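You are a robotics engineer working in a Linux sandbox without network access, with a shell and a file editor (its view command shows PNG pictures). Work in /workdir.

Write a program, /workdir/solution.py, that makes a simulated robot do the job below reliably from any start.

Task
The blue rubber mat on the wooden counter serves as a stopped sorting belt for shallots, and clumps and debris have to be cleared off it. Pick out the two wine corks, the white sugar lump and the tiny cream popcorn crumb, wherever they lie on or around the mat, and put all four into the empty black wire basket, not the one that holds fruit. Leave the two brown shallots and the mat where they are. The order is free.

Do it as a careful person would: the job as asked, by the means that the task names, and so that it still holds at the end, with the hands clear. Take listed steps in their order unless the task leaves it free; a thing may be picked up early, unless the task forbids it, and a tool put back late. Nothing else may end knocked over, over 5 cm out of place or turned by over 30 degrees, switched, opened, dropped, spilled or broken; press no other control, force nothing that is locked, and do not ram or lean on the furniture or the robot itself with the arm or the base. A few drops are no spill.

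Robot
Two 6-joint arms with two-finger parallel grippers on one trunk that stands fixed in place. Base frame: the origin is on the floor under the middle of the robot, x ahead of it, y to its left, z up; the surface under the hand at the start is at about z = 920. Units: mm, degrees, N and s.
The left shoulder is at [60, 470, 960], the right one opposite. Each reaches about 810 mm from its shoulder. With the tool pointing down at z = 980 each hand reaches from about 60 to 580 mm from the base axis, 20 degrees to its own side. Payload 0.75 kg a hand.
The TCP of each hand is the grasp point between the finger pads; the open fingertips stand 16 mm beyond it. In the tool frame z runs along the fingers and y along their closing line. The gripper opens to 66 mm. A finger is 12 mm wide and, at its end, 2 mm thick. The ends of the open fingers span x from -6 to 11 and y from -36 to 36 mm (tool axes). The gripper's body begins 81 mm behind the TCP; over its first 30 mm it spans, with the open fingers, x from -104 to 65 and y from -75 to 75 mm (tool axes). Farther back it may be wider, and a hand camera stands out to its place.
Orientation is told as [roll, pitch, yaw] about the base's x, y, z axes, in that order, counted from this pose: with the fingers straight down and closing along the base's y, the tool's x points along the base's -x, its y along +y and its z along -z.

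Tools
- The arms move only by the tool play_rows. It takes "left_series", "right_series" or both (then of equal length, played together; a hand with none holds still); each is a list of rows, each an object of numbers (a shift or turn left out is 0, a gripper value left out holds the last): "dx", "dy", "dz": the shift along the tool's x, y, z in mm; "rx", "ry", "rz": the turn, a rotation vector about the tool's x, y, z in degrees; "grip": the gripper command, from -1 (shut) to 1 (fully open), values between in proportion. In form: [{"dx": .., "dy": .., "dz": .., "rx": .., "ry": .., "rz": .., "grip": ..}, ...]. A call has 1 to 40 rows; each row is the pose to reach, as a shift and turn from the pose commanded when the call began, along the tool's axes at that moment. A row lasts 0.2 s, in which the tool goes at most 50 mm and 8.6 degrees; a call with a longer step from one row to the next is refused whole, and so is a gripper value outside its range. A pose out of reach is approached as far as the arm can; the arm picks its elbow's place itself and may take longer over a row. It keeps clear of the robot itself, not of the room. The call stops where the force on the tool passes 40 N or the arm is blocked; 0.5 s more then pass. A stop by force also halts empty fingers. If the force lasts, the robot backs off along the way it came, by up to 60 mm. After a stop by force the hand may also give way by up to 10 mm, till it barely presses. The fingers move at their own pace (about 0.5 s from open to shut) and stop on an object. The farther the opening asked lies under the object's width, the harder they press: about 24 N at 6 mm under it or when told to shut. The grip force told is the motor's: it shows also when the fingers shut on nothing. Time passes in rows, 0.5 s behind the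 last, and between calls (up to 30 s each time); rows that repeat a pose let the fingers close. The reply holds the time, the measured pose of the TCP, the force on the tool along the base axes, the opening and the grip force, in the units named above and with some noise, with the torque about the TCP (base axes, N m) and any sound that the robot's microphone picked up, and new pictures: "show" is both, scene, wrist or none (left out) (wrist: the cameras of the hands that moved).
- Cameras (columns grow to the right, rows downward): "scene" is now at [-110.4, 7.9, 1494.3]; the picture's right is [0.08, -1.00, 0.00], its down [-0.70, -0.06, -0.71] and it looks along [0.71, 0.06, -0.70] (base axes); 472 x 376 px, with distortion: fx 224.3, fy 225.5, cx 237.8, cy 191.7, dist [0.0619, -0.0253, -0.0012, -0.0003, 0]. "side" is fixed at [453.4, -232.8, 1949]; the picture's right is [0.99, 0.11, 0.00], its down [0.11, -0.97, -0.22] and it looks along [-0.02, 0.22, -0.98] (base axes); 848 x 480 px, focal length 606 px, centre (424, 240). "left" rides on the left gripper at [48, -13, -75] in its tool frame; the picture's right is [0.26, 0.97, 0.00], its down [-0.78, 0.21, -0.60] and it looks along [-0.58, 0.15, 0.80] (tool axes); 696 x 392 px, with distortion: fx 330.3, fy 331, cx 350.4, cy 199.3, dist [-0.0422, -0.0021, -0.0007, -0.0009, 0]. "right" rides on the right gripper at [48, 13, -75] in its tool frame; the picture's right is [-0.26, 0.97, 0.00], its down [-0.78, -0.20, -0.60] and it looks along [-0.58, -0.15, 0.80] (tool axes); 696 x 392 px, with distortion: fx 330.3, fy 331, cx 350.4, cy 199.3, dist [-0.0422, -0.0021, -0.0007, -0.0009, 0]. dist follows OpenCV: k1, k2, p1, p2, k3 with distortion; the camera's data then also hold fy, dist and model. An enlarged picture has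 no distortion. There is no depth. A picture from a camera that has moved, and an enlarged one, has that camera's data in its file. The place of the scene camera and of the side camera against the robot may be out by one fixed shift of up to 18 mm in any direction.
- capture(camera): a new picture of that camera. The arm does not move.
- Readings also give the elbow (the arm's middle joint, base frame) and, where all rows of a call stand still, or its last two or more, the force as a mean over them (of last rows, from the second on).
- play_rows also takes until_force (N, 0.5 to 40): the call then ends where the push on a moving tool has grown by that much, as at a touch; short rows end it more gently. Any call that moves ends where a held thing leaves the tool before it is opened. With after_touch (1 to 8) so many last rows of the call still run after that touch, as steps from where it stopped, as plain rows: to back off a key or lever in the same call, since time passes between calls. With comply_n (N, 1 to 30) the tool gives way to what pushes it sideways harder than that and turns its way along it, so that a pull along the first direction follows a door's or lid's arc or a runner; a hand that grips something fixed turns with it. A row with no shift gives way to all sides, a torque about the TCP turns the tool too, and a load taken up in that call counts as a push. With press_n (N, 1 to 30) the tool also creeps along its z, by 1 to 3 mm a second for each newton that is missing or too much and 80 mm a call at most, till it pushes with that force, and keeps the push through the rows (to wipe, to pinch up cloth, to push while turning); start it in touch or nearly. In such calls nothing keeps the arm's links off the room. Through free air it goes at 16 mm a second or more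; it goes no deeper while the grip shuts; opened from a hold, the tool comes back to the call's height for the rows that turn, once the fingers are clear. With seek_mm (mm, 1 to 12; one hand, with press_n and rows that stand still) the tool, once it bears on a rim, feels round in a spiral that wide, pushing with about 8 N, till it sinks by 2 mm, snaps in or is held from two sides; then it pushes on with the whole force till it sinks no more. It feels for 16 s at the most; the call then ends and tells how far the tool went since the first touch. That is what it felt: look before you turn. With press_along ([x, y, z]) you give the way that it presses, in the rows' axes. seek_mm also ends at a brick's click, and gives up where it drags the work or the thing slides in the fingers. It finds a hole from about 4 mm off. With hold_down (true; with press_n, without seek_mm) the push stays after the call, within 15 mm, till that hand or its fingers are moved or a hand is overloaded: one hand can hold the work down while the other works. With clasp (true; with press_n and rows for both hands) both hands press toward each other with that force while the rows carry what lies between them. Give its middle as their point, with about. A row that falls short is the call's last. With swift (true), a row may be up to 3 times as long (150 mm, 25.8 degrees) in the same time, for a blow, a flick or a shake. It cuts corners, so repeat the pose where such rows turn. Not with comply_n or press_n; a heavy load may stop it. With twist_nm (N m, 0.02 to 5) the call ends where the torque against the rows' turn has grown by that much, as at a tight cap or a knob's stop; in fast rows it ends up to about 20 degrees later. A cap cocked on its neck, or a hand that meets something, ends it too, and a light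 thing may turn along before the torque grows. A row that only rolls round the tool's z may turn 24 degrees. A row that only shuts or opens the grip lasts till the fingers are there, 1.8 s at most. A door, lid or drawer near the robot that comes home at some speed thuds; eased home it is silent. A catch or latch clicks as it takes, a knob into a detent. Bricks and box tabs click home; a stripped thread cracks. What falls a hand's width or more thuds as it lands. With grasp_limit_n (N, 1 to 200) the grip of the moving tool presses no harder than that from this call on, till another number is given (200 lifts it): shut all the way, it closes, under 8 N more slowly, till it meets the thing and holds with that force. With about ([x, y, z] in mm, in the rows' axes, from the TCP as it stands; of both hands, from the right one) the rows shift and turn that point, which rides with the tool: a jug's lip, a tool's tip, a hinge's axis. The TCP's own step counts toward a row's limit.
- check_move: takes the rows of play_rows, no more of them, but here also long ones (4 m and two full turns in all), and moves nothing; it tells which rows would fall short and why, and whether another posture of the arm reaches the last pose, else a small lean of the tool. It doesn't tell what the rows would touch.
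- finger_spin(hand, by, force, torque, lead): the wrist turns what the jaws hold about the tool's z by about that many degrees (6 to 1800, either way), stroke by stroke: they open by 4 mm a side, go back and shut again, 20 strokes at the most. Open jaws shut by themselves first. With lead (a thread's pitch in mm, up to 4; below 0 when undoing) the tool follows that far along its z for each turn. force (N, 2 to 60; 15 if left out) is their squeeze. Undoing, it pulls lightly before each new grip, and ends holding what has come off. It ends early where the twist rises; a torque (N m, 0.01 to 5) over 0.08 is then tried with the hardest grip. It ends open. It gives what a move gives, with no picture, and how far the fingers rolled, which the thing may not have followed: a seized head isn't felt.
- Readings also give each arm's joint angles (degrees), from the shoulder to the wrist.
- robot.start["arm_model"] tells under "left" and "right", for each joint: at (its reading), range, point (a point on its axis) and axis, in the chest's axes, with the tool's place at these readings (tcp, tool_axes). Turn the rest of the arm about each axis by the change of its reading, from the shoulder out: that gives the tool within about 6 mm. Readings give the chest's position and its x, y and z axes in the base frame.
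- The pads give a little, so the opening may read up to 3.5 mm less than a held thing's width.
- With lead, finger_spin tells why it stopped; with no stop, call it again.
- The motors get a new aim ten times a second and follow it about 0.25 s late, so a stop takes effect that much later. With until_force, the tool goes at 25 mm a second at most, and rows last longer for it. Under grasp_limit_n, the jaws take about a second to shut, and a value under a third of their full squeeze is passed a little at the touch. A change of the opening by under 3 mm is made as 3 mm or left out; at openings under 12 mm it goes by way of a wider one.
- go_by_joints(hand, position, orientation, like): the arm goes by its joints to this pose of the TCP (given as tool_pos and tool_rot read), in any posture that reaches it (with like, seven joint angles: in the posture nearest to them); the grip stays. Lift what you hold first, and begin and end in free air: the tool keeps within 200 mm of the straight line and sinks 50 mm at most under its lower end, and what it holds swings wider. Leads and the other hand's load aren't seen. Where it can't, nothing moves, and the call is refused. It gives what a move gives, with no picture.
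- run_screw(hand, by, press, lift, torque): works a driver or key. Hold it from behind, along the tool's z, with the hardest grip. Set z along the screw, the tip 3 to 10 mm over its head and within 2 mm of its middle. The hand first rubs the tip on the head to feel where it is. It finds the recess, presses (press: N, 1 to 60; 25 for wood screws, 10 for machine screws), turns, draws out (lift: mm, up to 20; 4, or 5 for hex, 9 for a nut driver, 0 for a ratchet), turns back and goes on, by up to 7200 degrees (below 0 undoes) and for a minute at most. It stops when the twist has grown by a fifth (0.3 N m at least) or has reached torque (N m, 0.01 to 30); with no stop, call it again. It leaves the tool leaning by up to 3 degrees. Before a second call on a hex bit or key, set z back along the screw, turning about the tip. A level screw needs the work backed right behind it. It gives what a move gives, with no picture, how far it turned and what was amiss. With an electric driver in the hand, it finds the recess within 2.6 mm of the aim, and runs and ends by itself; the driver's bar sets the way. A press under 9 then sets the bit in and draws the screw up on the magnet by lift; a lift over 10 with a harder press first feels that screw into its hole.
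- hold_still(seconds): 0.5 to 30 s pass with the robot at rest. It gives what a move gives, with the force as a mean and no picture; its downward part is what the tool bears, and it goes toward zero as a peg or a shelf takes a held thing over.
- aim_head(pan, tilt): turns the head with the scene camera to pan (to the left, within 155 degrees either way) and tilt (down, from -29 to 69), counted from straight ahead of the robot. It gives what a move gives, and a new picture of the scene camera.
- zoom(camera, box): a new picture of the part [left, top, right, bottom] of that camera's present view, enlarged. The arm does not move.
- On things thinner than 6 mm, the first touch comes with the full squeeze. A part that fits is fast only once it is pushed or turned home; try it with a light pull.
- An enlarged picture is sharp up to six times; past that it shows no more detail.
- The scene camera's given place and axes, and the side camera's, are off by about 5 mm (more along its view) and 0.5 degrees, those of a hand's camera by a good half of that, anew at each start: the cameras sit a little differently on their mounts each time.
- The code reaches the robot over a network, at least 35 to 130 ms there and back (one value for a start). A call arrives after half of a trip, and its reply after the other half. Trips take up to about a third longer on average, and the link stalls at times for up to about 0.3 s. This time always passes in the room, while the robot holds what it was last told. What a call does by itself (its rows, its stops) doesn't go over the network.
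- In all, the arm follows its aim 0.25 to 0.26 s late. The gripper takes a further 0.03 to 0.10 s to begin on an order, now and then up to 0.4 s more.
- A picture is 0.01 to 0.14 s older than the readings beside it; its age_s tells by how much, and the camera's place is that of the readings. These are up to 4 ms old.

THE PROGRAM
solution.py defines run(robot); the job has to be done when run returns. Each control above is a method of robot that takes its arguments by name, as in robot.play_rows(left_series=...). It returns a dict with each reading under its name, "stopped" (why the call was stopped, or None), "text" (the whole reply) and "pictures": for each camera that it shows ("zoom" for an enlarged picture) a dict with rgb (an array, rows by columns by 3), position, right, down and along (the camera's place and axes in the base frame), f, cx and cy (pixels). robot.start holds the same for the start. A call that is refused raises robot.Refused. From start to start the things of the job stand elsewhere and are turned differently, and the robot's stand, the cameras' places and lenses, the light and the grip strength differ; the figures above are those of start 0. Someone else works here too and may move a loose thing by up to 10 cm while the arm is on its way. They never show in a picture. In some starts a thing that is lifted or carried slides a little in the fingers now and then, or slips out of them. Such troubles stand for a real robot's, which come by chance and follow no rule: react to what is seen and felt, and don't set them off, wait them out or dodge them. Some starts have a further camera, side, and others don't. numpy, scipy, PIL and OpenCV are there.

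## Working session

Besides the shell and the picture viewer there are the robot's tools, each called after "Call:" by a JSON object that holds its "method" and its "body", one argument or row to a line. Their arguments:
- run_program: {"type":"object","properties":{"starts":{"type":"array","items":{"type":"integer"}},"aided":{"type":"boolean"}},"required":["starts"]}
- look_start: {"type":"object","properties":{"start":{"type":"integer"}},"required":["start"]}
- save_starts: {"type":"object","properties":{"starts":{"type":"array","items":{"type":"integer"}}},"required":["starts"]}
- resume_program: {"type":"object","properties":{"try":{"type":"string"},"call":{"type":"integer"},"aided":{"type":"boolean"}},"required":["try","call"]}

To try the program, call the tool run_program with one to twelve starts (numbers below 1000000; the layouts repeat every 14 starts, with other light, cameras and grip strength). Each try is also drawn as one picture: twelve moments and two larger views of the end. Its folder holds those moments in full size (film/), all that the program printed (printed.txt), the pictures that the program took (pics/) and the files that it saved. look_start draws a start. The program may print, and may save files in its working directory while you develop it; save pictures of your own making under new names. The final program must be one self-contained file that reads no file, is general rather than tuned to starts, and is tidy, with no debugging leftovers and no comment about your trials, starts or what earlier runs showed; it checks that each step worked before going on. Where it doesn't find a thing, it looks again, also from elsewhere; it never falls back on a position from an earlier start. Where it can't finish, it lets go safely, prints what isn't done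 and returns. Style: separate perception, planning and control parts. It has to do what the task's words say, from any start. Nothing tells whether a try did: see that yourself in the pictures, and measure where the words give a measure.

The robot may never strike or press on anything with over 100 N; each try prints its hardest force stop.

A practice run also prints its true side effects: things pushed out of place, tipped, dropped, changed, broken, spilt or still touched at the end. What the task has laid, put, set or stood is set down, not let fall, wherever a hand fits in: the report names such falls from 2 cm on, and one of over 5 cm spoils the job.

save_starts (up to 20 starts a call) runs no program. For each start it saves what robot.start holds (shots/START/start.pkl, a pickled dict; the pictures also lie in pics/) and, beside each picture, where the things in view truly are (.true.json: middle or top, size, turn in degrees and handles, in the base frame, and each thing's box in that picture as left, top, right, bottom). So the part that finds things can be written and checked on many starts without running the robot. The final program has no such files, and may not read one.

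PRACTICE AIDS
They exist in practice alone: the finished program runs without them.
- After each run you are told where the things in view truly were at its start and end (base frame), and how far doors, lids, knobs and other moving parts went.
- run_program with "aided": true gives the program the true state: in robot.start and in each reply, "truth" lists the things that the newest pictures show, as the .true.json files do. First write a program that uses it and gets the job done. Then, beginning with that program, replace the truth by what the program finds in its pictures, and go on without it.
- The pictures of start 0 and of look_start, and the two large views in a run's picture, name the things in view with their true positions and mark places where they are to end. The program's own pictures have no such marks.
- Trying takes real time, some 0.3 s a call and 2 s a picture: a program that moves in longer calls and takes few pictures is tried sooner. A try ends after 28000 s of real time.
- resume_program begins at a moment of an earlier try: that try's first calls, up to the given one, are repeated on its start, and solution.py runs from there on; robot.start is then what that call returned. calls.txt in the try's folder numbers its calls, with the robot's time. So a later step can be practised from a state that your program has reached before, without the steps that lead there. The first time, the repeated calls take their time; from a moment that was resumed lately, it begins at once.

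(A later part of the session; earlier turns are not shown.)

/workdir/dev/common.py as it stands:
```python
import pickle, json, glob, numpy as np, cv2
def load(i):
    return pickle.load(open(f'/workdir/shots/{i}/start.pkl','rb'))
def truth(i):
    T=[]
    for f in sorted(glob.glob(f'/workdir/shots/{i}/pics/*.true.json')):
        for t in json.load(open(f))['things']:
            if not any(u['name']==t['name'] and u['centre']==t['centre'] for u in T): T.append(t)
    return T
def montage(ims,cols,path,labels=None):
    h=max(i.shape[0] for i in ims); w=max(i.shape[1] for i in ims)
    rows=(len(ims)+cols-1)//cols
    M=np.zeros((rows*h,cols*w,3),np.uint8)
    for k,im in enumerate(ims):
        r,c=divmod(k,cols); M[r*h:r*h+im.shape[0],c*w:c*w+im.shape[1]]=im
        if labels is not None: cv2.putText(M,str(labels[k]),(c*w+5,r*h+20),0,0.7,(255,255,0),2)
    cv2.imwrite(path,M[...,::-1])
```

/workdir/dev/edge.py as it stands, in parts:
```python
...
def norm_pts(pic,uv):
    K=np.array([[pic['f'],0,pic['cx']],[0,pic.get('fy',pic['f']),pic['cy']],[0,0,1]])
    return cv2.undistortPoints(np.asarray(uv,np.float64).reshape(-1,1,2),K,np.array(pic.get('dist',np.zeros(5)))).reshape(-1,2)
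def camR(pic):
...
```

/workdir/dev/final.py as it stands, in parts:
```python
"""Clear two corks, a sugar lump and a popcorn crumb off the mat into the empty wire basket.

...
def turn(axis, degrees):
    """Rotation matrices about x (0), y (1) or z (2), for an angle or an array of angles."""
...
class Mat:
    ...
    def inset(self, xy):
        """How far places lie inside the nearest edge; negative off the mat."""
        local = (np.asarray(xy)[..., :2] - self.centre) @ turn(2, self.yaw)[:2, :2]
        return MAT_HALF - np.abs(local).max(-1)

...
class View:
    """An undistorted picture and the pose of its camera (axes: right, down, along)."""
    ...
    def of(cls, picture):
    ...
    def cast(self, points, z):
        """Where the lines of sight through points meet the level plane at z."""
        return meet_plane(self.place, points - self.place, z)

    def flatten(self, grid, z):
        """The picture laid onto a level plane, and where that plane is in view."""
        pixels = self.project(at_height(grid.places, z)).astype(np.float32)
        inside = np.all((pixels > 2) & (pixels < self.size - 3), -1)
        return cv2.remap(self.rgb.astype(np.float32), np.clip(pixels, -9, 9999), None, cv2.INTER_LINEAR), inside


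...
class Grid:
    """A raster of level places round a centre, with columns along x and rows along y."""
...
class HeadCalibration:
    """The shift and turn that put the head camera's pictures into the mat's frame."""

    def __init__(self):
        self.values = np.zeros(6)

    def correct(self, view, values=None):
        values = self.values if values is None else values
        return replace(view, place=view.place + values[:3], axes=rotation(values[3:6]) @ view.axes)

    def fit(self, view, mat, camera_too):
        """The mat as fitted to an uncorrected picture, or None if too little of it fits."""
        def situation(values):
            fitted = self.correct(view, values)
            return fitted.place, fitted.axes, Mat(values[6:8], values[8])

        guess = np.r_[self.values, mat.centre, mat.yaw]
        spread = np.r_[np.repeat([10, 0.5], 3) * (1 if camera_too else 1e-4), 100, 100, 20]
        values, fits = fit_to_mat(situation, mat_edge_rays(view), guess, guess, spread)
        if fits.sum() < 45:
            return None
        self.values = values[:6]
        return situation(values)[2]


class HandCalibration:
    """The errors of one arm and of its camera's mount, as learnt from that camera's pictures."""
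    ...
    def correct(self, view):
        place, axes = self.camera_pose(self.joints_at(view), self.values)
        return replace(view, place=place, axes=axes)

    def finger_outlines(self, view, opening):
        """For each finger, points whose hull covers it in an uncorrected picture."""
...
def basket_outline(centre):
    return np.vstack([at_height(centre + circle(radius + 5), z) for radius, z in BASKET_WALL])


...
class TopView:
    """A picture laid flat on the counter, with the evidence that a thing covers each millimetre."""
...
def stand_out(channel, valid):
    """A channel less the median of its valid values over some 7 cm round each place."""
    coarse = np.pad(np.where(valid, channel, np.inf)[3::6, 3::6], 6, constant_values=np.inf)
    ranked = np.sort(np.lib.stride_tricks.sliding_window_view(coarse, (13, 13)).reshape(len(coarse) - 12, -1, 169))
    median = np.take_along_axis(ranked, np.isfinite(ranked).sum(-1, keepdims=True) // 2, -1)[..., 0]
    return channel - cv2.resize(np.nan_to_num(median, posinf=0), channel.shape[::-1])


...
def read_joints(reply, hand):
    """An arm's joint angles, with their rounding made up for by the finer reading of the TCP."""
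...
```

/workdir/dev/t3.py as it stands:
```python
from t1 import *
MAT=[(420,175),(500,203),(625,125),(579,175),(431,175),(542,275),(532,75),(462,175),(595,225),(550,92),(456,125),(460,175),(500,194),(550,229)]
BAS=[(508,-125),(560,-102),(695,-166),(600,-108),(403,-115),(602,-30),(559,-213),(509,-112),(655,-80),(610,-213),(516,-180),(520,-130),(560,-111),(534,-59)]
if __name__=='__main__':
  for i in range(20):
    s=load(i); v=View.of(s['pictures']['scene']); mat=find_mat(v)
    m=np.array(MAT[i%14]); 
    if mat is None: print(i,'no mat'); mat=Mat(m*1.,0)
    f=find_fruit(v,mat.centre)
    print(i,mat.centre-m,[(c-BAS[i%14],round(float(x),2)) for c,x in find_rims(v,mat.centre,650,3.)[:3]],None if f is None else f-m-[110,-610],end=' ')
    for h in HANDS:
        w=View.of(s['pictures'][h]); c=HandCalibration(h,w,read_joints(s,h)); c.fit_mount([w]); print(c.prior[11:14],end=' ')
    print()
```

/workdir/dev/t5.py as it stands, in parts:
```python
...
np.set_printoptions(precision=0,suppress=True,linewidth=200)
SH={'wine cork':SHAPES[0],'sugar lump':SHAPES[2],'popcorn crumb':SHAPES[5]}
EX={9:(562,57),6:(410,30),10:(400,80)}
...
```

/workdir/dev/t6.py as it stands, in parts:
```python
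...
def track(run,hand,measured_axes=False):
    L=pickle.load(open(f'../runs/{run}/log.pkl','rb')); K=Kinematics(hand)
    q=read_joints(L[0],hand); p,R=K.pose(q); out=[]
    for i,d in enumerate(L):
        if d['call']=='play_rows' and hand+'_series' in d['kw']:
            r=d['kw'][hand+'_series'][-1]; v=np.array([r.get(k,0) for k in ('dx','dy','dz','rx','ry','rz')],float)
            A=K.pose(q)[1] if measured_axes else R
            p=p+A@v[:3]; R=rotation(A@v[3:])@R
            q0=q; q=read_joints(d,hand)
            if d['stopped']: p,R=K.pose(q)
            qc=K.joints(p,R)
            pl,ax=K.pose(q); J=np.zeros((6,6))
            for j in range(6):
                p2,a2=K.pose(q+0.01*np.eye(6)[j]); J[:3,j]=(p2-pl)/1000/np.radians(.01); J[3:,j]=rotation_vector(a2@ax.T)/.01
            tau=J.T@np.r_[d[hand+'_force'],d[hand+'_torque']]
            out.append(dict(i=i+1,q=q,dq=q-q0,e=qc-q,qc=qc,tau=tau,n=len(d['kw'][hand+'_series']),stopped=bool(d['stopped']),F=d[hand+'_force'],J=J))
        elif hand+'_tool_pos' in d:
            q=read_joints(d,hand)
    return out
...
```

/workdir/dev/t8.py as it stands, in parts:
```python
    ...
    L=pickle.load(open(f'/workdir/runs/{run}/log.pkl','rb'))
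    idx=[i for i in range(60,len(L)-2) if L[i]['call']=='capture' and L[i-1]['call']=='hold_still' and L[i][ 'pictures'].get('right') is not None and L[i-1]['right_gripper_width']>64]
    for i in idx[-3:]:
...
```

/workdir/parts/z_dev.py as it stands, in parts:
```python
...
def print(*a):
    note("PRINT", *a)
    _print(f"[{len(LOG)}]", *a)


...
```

View /workdir/dev/view/m.png

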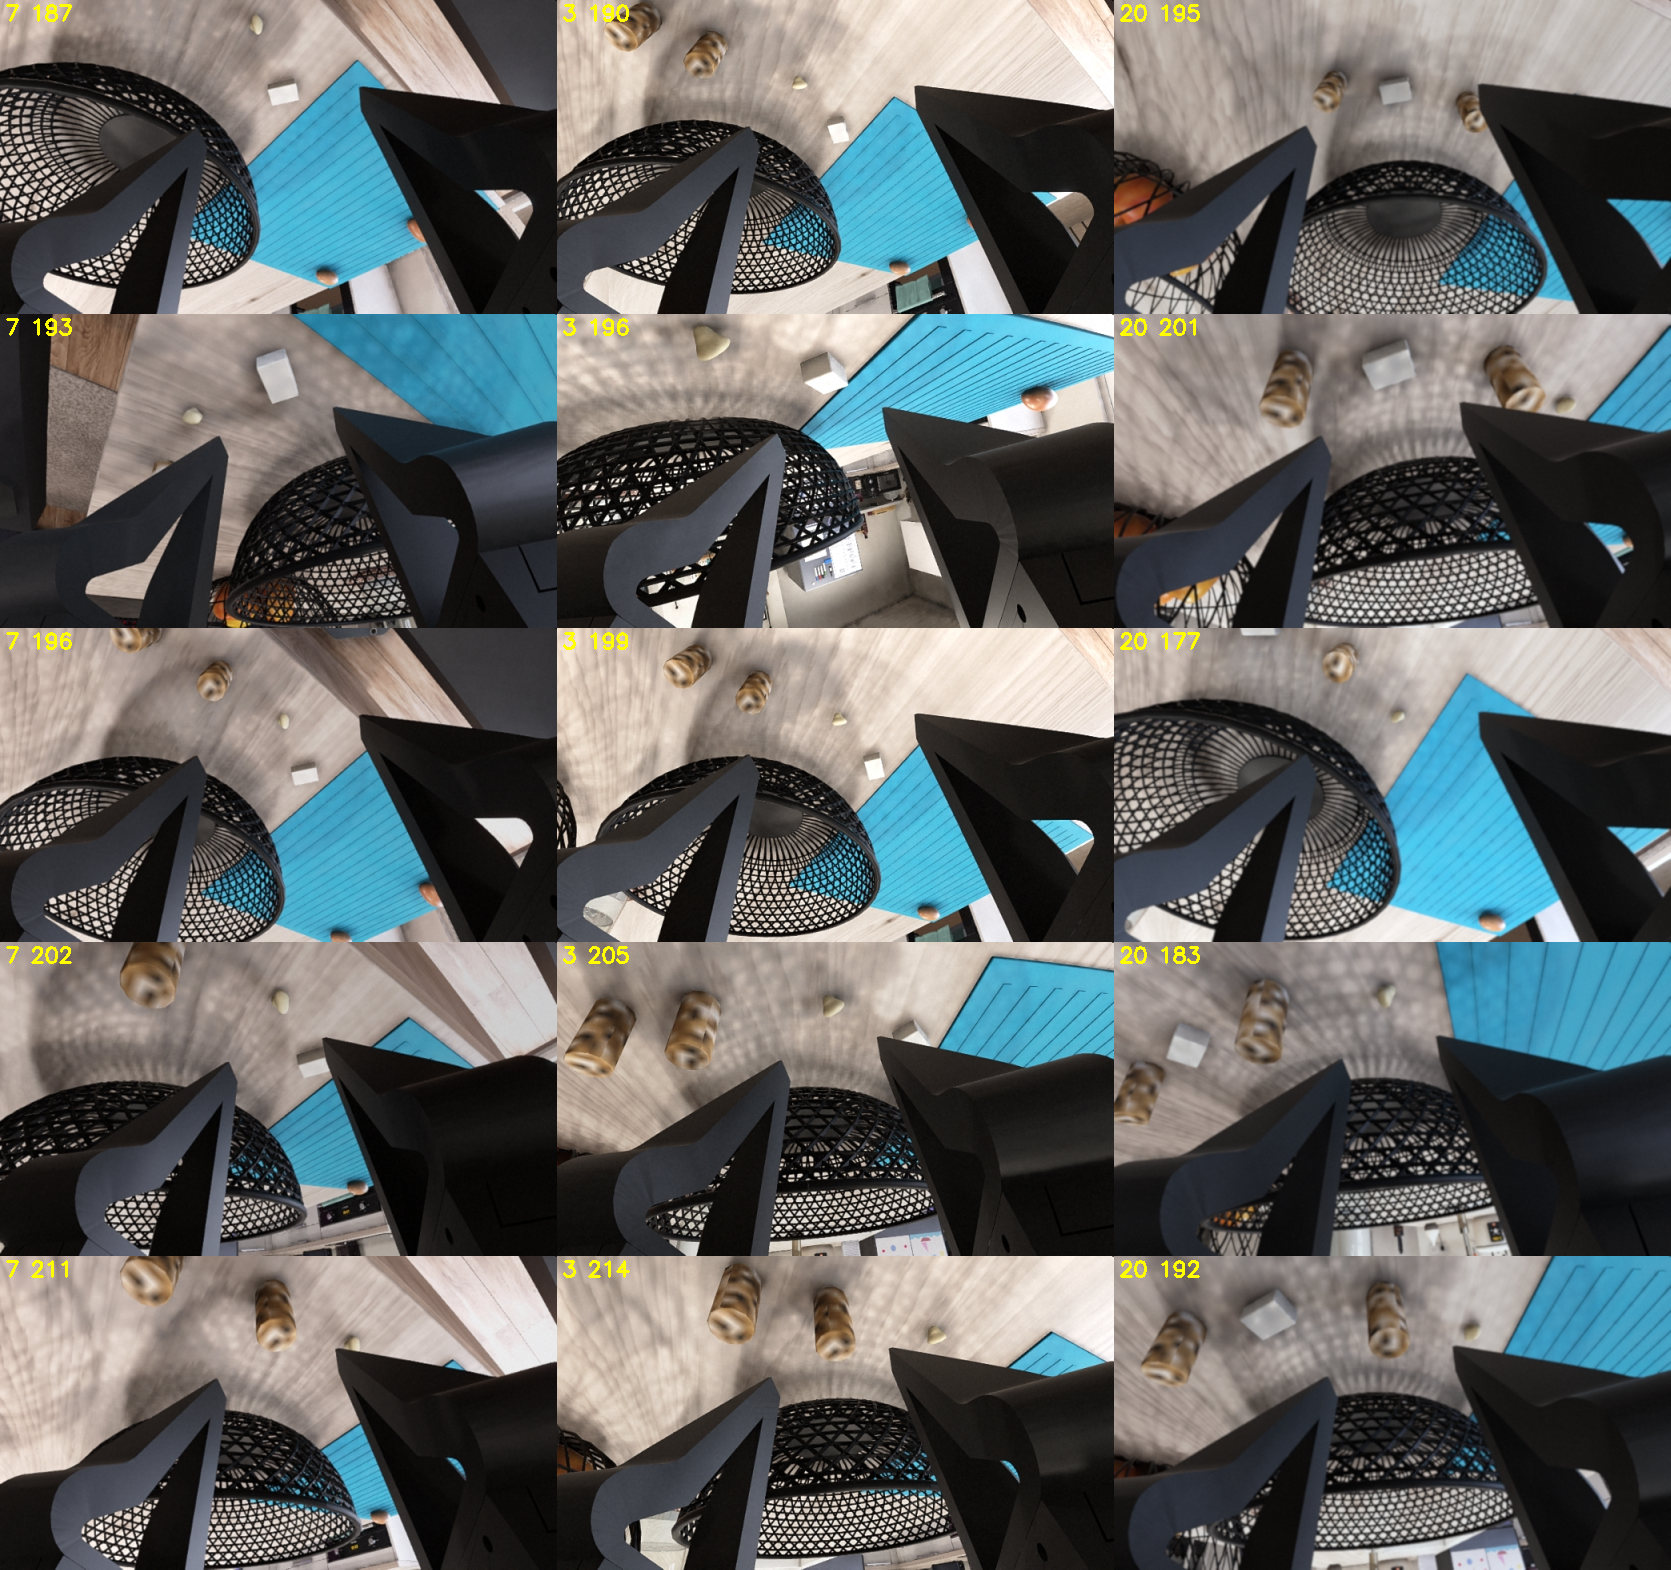

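```bash
cd /workdir/dev; cat > wood.py <<'EOF'
import pickle,sys,time
from final import *
from common import montage
from t3 import MAT,BAS
np.set_printoptions(precision=2,suppress=True,linewidth=200)
RUNS={'008_start7':(46,182),'008_start3':(45,185),'008_start20':(45,172)}
def cases(run):
    L=pickle.load(open(f'../runs/{run}/log.pkl','rb')); S=pickle.load(open(f'../runs/{run}/state.pkl','rb'))
    mat=Mat(*S['mat']); lay=int(run.split('start')[1])%14
    head=HeadCalibration(); head.values=S['head']
    cal=HandCalibration('right',View.of(L[0]['pictures']['right']),read_joints(L[0],'right')); cal.values=S['hands']['right']
    ref,first=RUNS[run]; T={}
    for i in range(first-1,len(L)):
        for t in L[i].get('truth') or []:
            if t['name'] in ('wine cork','sugar lump','popcorn crumb'): T[tuple(t['centre'][:2])]=t['name']
    truth=[(n.replace('wine ',''),mat.centre+turn(2,mat.yaw)[:2,:2]@(np.array(p)-MAT[lay])) for p,n in T.items()]
    fruit=mat.centre+[110,-610]
    for i in list(range(ref-1,ref+2))+list(range(first-1,len(L)-1)):
        P=L[i]['pictures']
        if 'zoom' in P: yield i+1,mat,S['basket'],fruit,head.correct(View.of(P['zoom'])),[],truth if i>=first-1 else []
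        elif 'right' in P:
            v=View.of(P['right']); yield i+1,mat,S['basket'],fruit,cal.correct(v),cal.finger_outlines(v,L[i-1]['right_gripper_width']),truth
EOF
cat > w1.py <<'EOF'
from wood import *
ims=[];lab=[]
for run,idx in (('008_start7',(182,187,193,202)),('008_start3',(185,190,205)),('008_start20',(172,177,201))):
  for i,mat,bas,fruit,v,hid,truth in cases(run):
    if i not in idx: continue
    g=Grid(mat.centre+[-120,-300],170); top=TopView(v,g,[basket_outline(bas),*hid])
    wood=top.known&(mat.inset(g.places)<-3.5)
    logs=np.log(cv2.GaussianBlur(top.rgb,(0,0),1.0)+10)
    ch=[stand_out(c,wood)*wood for c in (logs.mean(-1),logs[...,0]-logs[...,1],logs[...,1]-logs[...,2])]
    print(run,i,[round(1.48*np.median(np.abs(c[wood])),4) for c in ch],[ (n[:5],np.array([c[tuple(np.round(v.cast(np.r_[p,926. if n!='cork' else 941],923)-g.origin).astype(int)[::-1].clip(0,340))] for c in ch])) for n,p in truth])
    f=lambda c,s:np.repeat(np.clip(128+128*c/s,0,255)[...,None],3,-1)
    ims.append(np.hstack([top.rgb*wood[...,None],f(ch[1],0.08),f(ch[2],0.15)]).astype(np.uint8)[20:-20].transpose(1,0,2)[::-1,::-1].copy()); lab.append(f'{run[9:]} {i}')
ims=[np.hstack([im[60:290],im[401:631],im[742:972]]) for im in ims]
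montage(ims,2,'view/m.png',lab)
EOF
export OMP_NUM_THREADS=1 OPENBLAS_NUM_THREADS=1; python3 w1.py | sed 's/np.float32//g; s/array//g; s/, dtype=float32//g; s/np.float64//g'
```

```text
008_start7 182 [(0.0958), (0.0119), (0.0091)] [('cork', ([-0.36,  0.06,  0.11])), ('cork', ([-0.75,  0.17,  0.25])), ('popco', ([ 0.13, -0.03,  0.04])), ('sugar', ([ 0.15, -0.03, -0.02]))]
008_start7 187 [(0.0998), (0.0104), (0.0097)] [('cork', ([-0., -0., -0.])), ('cork', ([0., 0., 0.])), ('popco', ([ 0.15, -0.01,  0.13])), ('sugar', ([ 0.25, -0.07, -0.04]))]
008_start7 193 [(0.139), (0.0103), (0.0112)] [('cork', ([-0., -0., -0.])), ('cork', ([ 0., -0., -0.])), ('popco', ([ 0.32, -0.05,  0.05])), ('sugar', ([ 0.34, -0.06, -0.04]))]
008_start7 202 [(0.116), (0.0105), (0.0093)] [('cork', ([-0.83,  0.24,  0.37])), ('cork', ([-0., -0., -0.])), ('popco', ([-0.09,  0.01,  0.16])), ('sugar', ([-0.1 , -0.02,  0.01]))]
008_start3 185 [(0.0465), (0.0082), (0.0084)] [('cork', ([-0.1 ,  0.11,  0.18])), ('cork', ([-0.55,  0.17,  0.27])), ('popco', ([-0.11,  0.01,  0.14])), ('sugar', ([ 0.31, -0.07, -0.05]))]
008_start3 190 [(0.0704), (0.0088), (0.0083)] [('cork', ([-0.49,  0.18,  0.32])), ('cork', ([-0.56,  0.15,  0.23])), ('popco', ([-0.07,  0.01,  0.15])), ('sugar', ([ 0.24, -0.06, -0.05]))]
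008_start3 205 [(0.1082), (0.0107), (0.0093)] [('cork', ([0.07, 0.06, 0.13])), ('cork', ([-0.67,  0.13,  0.18])), ('popco', ([-0.34,  0.02,  0.17])), ('sugar', ([ 0.19, -0.06, -0.04]))]
008_start20 172 [(0.0649), (0.0102), (0.008)] [('cork', ([-0.36,  0.13,  0.2 ])), ('cork', ([-0.41,  0.11,  0.15])), ('popco', ([ 0.18, -0.04,  0.05])), ('sugar', ([ 0.21, -0.06, -0.03]))]
008_start20 177 [(0.0687), (0.0063), (0.0069)] [('cork', ([0.28, 0.02, 0.07])), ('cork', ([-0., -0., -0.])), ('popco', ([ 0.05, -0.01,  0.12])), ('sugar', ([-0., -0., -0.]))]
008_start20 201 [(0.1231), (0.0095), (0.0084)] [('cork', ([-0.71,  0.21,  0.35])), ('cork', ([-0.4 ,  0.12,  0.19])), ('popco', ([-0.19,  0.03,  0.18])), ('sugar', ([ 0.14, -0.05, -0.03]))]
```

View /workdir/dev/view/m.png

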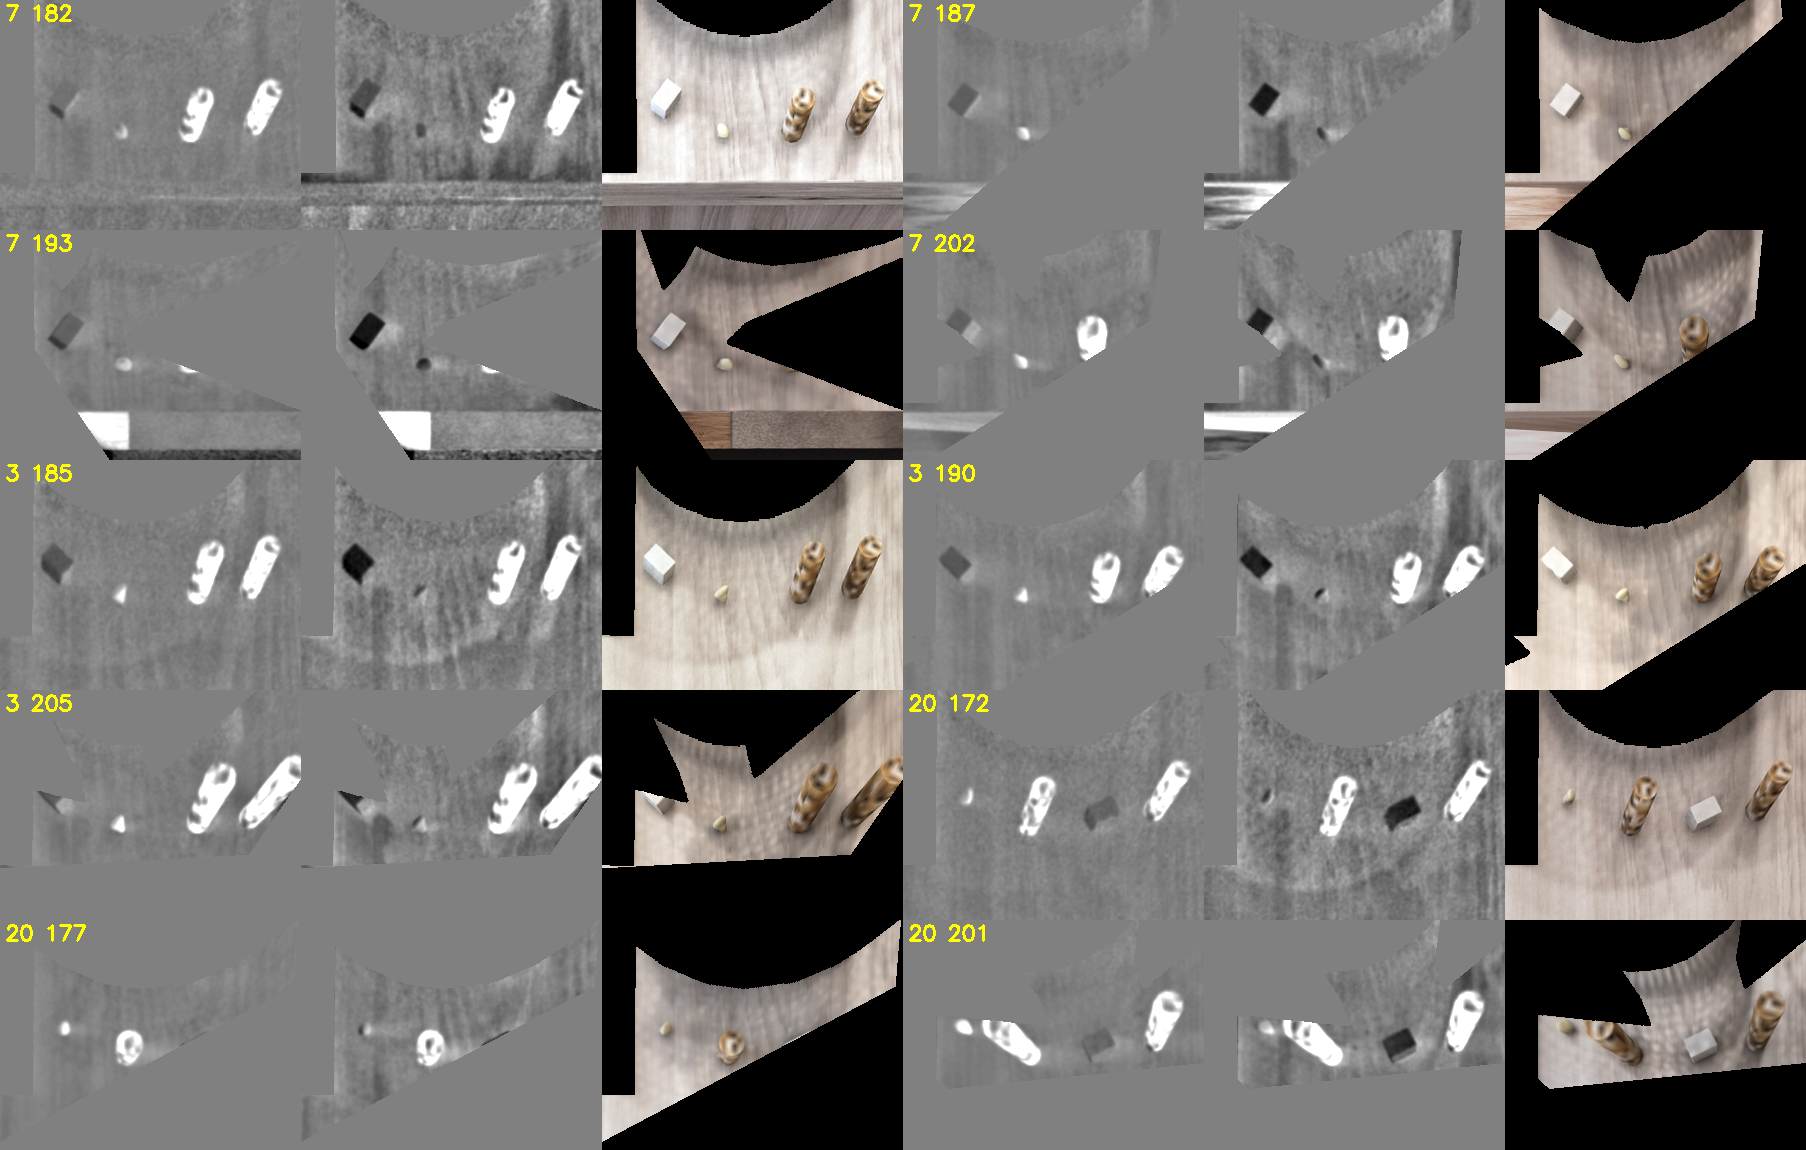

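```bash
cd /workdir && ls && ls parts dev && wc -l parts/* && cat build.sh && cat parts/a_geometry.py
```

```text
build.sh
dev
parts
pics
runs
shots
solution.py
start0
view
dev:
bowl.py
bowl2.py
bowlpics.pkl
cal0.pkl
cal9.pkl
chk.py
chk2.py
chk3.py
chk4.py
common.py
ed.py
edge.py
final.py
fing.py
fr.py
fr2.py
fr3.py
geo.py
kin.py
lib0.py
model.py
model2.py
model3.py
moves.py
pics.py
t1.py
t2.py
t3.py
t4.py
t5.py
t6.py
t7.py
t8.py
view
w1.py
wood.py

parts:
a_geometry.py
b_perception.py
c_planning.py
d_control.py
e_task.py
y_wood.py
z_dev.py
  272 parts/a_geometry.py
  501 parts/b_perception.py
  351 parts/c_planning.py
  137 parts/d_control.py
  249 parts/e_task.py
   51 parts/y_wood.py
  120 parts/z_dev.py
 1681 total
#!/bin/bash
# build.sh [dev [extra]|final]: final.py from the parts; solution.py = final.py (+ dev tail)
cd /workdir; cat parts/[a-e]_*.py > dev/final.py
if [ "$1" = dev ]; then cat dev/final.py parts/z_dev.py $2 > solution.py; elif [ "$1" = final ]; then cp dev/final.py solution.py; fi
"""Clear two corks, a sugar lump and a popcorn crumb off the mat into the empty wire basket.

The mat's known square is the common reference: the head camera and both arms are calibrated
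against its edges, and all places are kept in that frame. What the hand at the basket cannot
reach, the other hand sets down for it on the mat. Units are mm, degrees and N.
"""
from collections import Counter
from contextlib import contextmanager
from dataclasses import dataclass, replace
from functools import partial
from itertools import product

import cv2
import numpy as np
from scipy import ndimage
from scipy.spatial.distance import cdist
from scipy.spatial.transform import Rotation


class Trouble(Exception):
    """A step did not work; the message says which."""


# ======================================================================================
# Models: the things, the arms and the gripper
# ======================================================================================

COUNTER_Z = 920.0
MAT_Z = 923.0
MAT_HALF = 180.0
BASKET_FLOOR_Z = 923.0
BASKET_FLOOR_RADIUS = 50.0
BASKET_WALL = np.array([[68, 926], [90, 935], [110, 953], [125, 981], [131, 1005], [134, 1027.0]])  # radius, z
RIM_RADIUS, RIM_Z = BASKET_WALL[-1]
FRUIT_BASKET_RADIUS, FRUIT_BASKET_TOP = 175.0, 1058.0
WANTED = Counter({"cork": 2, "sugar lump": 1, "popcorn crumb": 1})

HANDS = ("left", "right")
SHOULDER = {"left": np.array([60.0, 470.0, 960.0]), "right": np.array([60.0, -470.0, 960.0])}
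JOINT_SIGNS = {"left": np.array([-1, 1, 1, -1, 1, -1]), "right": np.ones(6)}
ELBOW_OFFSET = np.array([60.0, 0.0, 300.0])
UPPER_ARM, FOREARM, WRIST_TO_TCP = np.linalg.norm(ELBOW_OFFSET), 300.0, 199.7
STRAIGHT_ELBOW = np.degrees(np.arctan2(ELBOW_OFFSET[0], ELBOW_OFFSET[2]))
STRETCHED_ELBOW = STRAIGHT_ELBOW + 32  # below this, the joints' friction alone can read as a hard push
JOINT_LIMITS = np.array([[-120, -95, STRAIGHT_ELBOW + 19, -100, 15, -160], [120, 66, 165, 100, 121, 160]])
POINTING_DOWN = np.diag([-1.0, 1.0, -1.0])
FULL_OPENING = 66.0
FINGER_PROFILE = np.array([[-24, -40], [-2, 16], [9, 16], [27, -40.0]])  # tool x and z
FINGER_OUTLINE = np.array([[15.5, 13.6, -16], [8.9, 0.1, 16.7], [-1.1, -0.3, 15.8], [-12.1, 2.6, -16]])


def turn(axis, degrees):
    """Rotation matrices about x (0), y (1) or z (2), for an angle or an array of angles."""
    angle = np.radians(degrees)
    i, j = (axis + 1) % 3, (axis + 2) % 3
    matrix = np.zeros(np.shape(angle) + (3, 3))
    matrix[..., axis, axis] = 1
    matrix[..., i, i] = matrix[..., j, j] = np.cos(angle)
    matrix[..., j, i], matrix[..., i, j] = np.sin(angle), -np.sin(angle)
    return matrix


def rotation(vector):
    return Rotation.from_rotvec(vector, degrees=True).as_matrix()


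def rotation_vector(matrix):
    return Rotation.from_matrix(matrix).as_rotvec(degrees=True)


def apply(matrix, vector):
    return (matrix @ np.asarray(vector, float)[..., None])[..., 0]


def transposed(matrix):
    return np.swapaxes(matrix, -1, -2)


def length(vector):
    return np.linalg.norm(vector, axis=-1)


def at_height(xy, z):
    xy = np.asarray(xy, float)
    return np.concatenate([xy, np.broadcast_to(z, xy.shape[:-1])[..., None]], -1)


def heading(degrees):
    return turn(2, degrees)[..., :2, 0]


def circle(radius, count=24):
    return radius * heading(np.arange(count) * 360 / count)


def bearing(hand, xy):
    """The direction in which a place lies from a shoulder."""
    away = np.asarray(xy)[..., :2] - SHOULDER[hand][:2]
    return np.degrees(np.arctan2(away[..., 1], away[..., 0]))


def tool_axes(yaw, lean):
    """A tool with a level closing line whose fingers lean from straight down towards the yaw."""
    return turn(2, yaw) @ turn(1, -np.asarray(lean)) @ POINTING_DOWN


@dataclass(frozen=True, eq=False)
class Shape:
    """One way in which one kind of thing can rest, in a frame on the surface under its middle."""
    kind: str
    points: np.ndarray  # their convex hull is the thing
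    balls: np.ndarray  # x, y, z and radius of balls that fill it
    faces: tuple  # directions along which it can be pinched; none for a round thing
    usual: bool = True

    @property
    def height(self):
        return self.points[:, 2].max()


def cylinder_points(radius, height):
    return np.vstack([at_height(circle(radius), z) for z in (0, height)])


def block(kind, size, usual):
    corners = np.array(list(product((-0.5, 0.5), (-0.5, 0.5), (0, 1)))) * size
    balls = np.c_[(corners + [0, 0, size[2] / 2]) / 2, np.full(8, 7.0)]
    return Shape(kind, corners, balls, (0, 90), usual)


def egg(kind, size, faces):
    rings = [at_height(circle(np.cos(a), 16), np.sin(a) + 1) for a in np.linspace(-1.4, 1.4, 9)]
    reach = (size[0] - size[1]) / 2
    balls = [[x, 0, size[2] / 2, size[1] / 2 + 1] for x in np.unique([-reach, 0, reach])]
    return Shape(kind, np.vstack(rings) * size / 2, np.array(balls), faces)


SHAPES = (
    Shape("cork", cylinder_points(11, 42), np.array([[0, 0, z, 12.5] for z in (10, 22, 34)]), ()),
    Shape("cork", cylinder_points(11, 42)[:, ::-1] + [-21, 0, 11],
          np.array([[x, 0, 11, 12.5] for x in (-12, 0, 12)]), (90,), False),
    block("sugar lump", (27, 18, 12), True),
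    block("sugar lump", (27, 12, 18), False),
    block("sugar lump", (18, 12, 27), False),
    egg("popcorn crumb", (11, 11, 11), ()),
    egg("shallot", (60, 32, 29), (90,)),
)


@dataclass(eq=False)
class Thing:
    shape: Shape
    foot: np.ndarray  # the point under its middle
    yaw: float = 0.0
    score: float = 0.0  # how well it matched its picture

    @property
    def kind(self):
        return self.shape.kind

    @property
    def middle(self):
        return self.foot + [0, 0, self.shape.height / 2]

    @property
    def points(self):
        return self.foot + self.shape.points @ turn(2, self.yaw).T

    @property
    def balls(self):
        balls = self.shape.balls
        return np.c_[self.foot + balls[:, :3] @ turn(2, self.yaw).T, balls[:, 3]]


@dataclass
class Mat:
    centre: np.ndarray
    yaw: float

    def inset(self, xy):
        """How far places lie inside the nearest edge; negative off the mat."""
        local = (np.asarray(xy)[..., :2] - self.centre) @ turn(2, self.yaw)[:2, :2]
        return MAT_HALF - np.abs(local).max(-1)

    def surface_z(self, xy):
        return np.where(self.inset(xy) > 0, MAT_Z, COUNTER_Z)

    @property
    def normals(self):
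        return heading(self.yaw + 90 * np.arange(4))

    def corners(self, margin=0.0):
        outward = self.normals + np.roll(self.normals, 1, 0)
        return at_height(self.centre + (MAT_HALF + margin) * outward, MAT_Z)


class Kinematics:
    """One arm's geometry. Its errors are six joint offsets, a shift and a tilt of the shoulder."""

    def __init__(self, hand, errors=np.zeros(11)):
        self.hand = hand
        self.offsets = errors[:6]
        self.shoulder = SHOULDER[hand] + errors[6:9]
        self.base = rotation([errors[9], errors[10], 0])

    def chain(self, joints):
        """Elbow, wrist, TCP and tool axes, for joint angles of any batch shape."""
        q = np.moveaxis(joints + self.offsets, -1, 0)
        upper = self.base @ turn(2, q[0]) @ turn(1, q[1])
        fore = upper @ turn(1, q[2])
        axes = fore @ turn(2, q[3]) @ turn(1, q[4]) @ turn(2, q[5])
        elbow = self.shoulder + upper @ ELBOW_OFFSET
        wrist = elbow + FOREARM * fore[..., 2]
        return elbow, wrist, wrist + WRIST_TO_TCP * axes[..., 2], axes

    def pose(self, joints):
        return self.chain(joints)[2:]

    def joints(self, place, axes):
        """Elbow-up joint angles for tool poses; a pose out of reach gives a straight elbow."""
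        wrist = (place - WRIST_TO_TCP * axes[..., 2] - self.shoulder) @ self.base
        x, y, z = np.moveaxis(wrist, -1, 0)
        cosine = (length(wrist) ** 2 - UPPER_ARM ** 2 - FOREARM ** 2) / (2 * UPPER_ARM * FOREARM)
        bend = np.arccos(np.clip(cosine, -1, 1))
        slope = np.arctan2(np.hypot(x, y), z) - np.arctan2(FOREARM * np.sin(bend), UPPER_ARM + FOREARM * np.cos(bend))
        waist, slope, bend = np.degrees([np.arctan2(y, x), slope, bend])
        rest = transposed(self.base @ turn(2, waist) @ turn(1, slope + bend)) @ axes
        roll, pitch, spin = np.degrees([np.arctan2(rest[..., 1, 2], rest[..., 0, 2]),
                                        np.arccos(np.clip(rest[..., 2, 2], -1, 1)),
                                        np.arctan2(rest[..., 2, 1], -rest[..., 2, 0])])
        return np.stack([waist, slope - STRAIGHT_ELBOW, bend + STRAIGHT_ELBOW, roll, pitch, spin], -1) - self.offsets

    def subdivide(self, path, step, angle):
        """The joint path with points added, so that no step of the tool is longer or turns more."""
        places, axes = self.pose(np.asarray(path))
        turns = length(rotation_vector(transposed(axes[:-1]) @ axes[1:]))
        counts = np.ceil(np.maximum(length(np.diff(places, axis=0)) / step, turns / angle) + 1e-9).astype(int)
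        pieces = [np.linspace(a, b, n + 1)[1:] for a, b, n in zip(path[:-1], path[1:], counts)]
        return np.vstack([path[0]] + pieces)


def within_limits(joints):
    return np.all((joints >= JOINT_LIMITS[0]) & (joints <= JOINT_LIMITS[1]), -1)


def finger_balls():
    """Balls that fill the finger on the +y side, with y counted from its pad."""
    balls = []
    for z in (15, 10, 4, -4, -14, -26, -40, -55, -68):
        back = min(16 - z, 70)
        radius, half_width = min(1 + 0.165 * back, 13), 5.5 + 0.33 * back
        for side in (-1, 0, 1):
            balls.append([3.5 - 0.03 * back + side * (half_width - radius), 0.07 * back + radius, z, radius])
    return np.array(balls)


def body_balls(hand):
    """Balls that fill the gripper's rail, its camera, its counterpiece and the wrist."""
    camera_y = -15 if hand == "left" else 15
    return np.array([[1, y, -92, 21] for y in range(-58, 59, 29)]
                    + [[20, 0, -93, 19], [-18, 0, -93, 19], [57, camera_y, -84, 16], [45, camera_y, -108, 18]]
                    + [[-84, 0, -123, 33], [-48, 0, -130, 24]] + [[0, 0, z, 34] for z in (-130, -165, -200)], float)


FINGER_BALLS = finger_balls()
BODY_BALLS = {hand: body_balls(hand) for hand in HANDS}


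def both_fingers(points, opening):
    """Points given for one finger, on both fingers at these openings, in the tool frame."""
    one = points + np.multiply.outer(np.asarray(opening) / 2, [[0, 1, 0]])
    return np.concatenate([one, one * [1, -1, 1]], -2)
```

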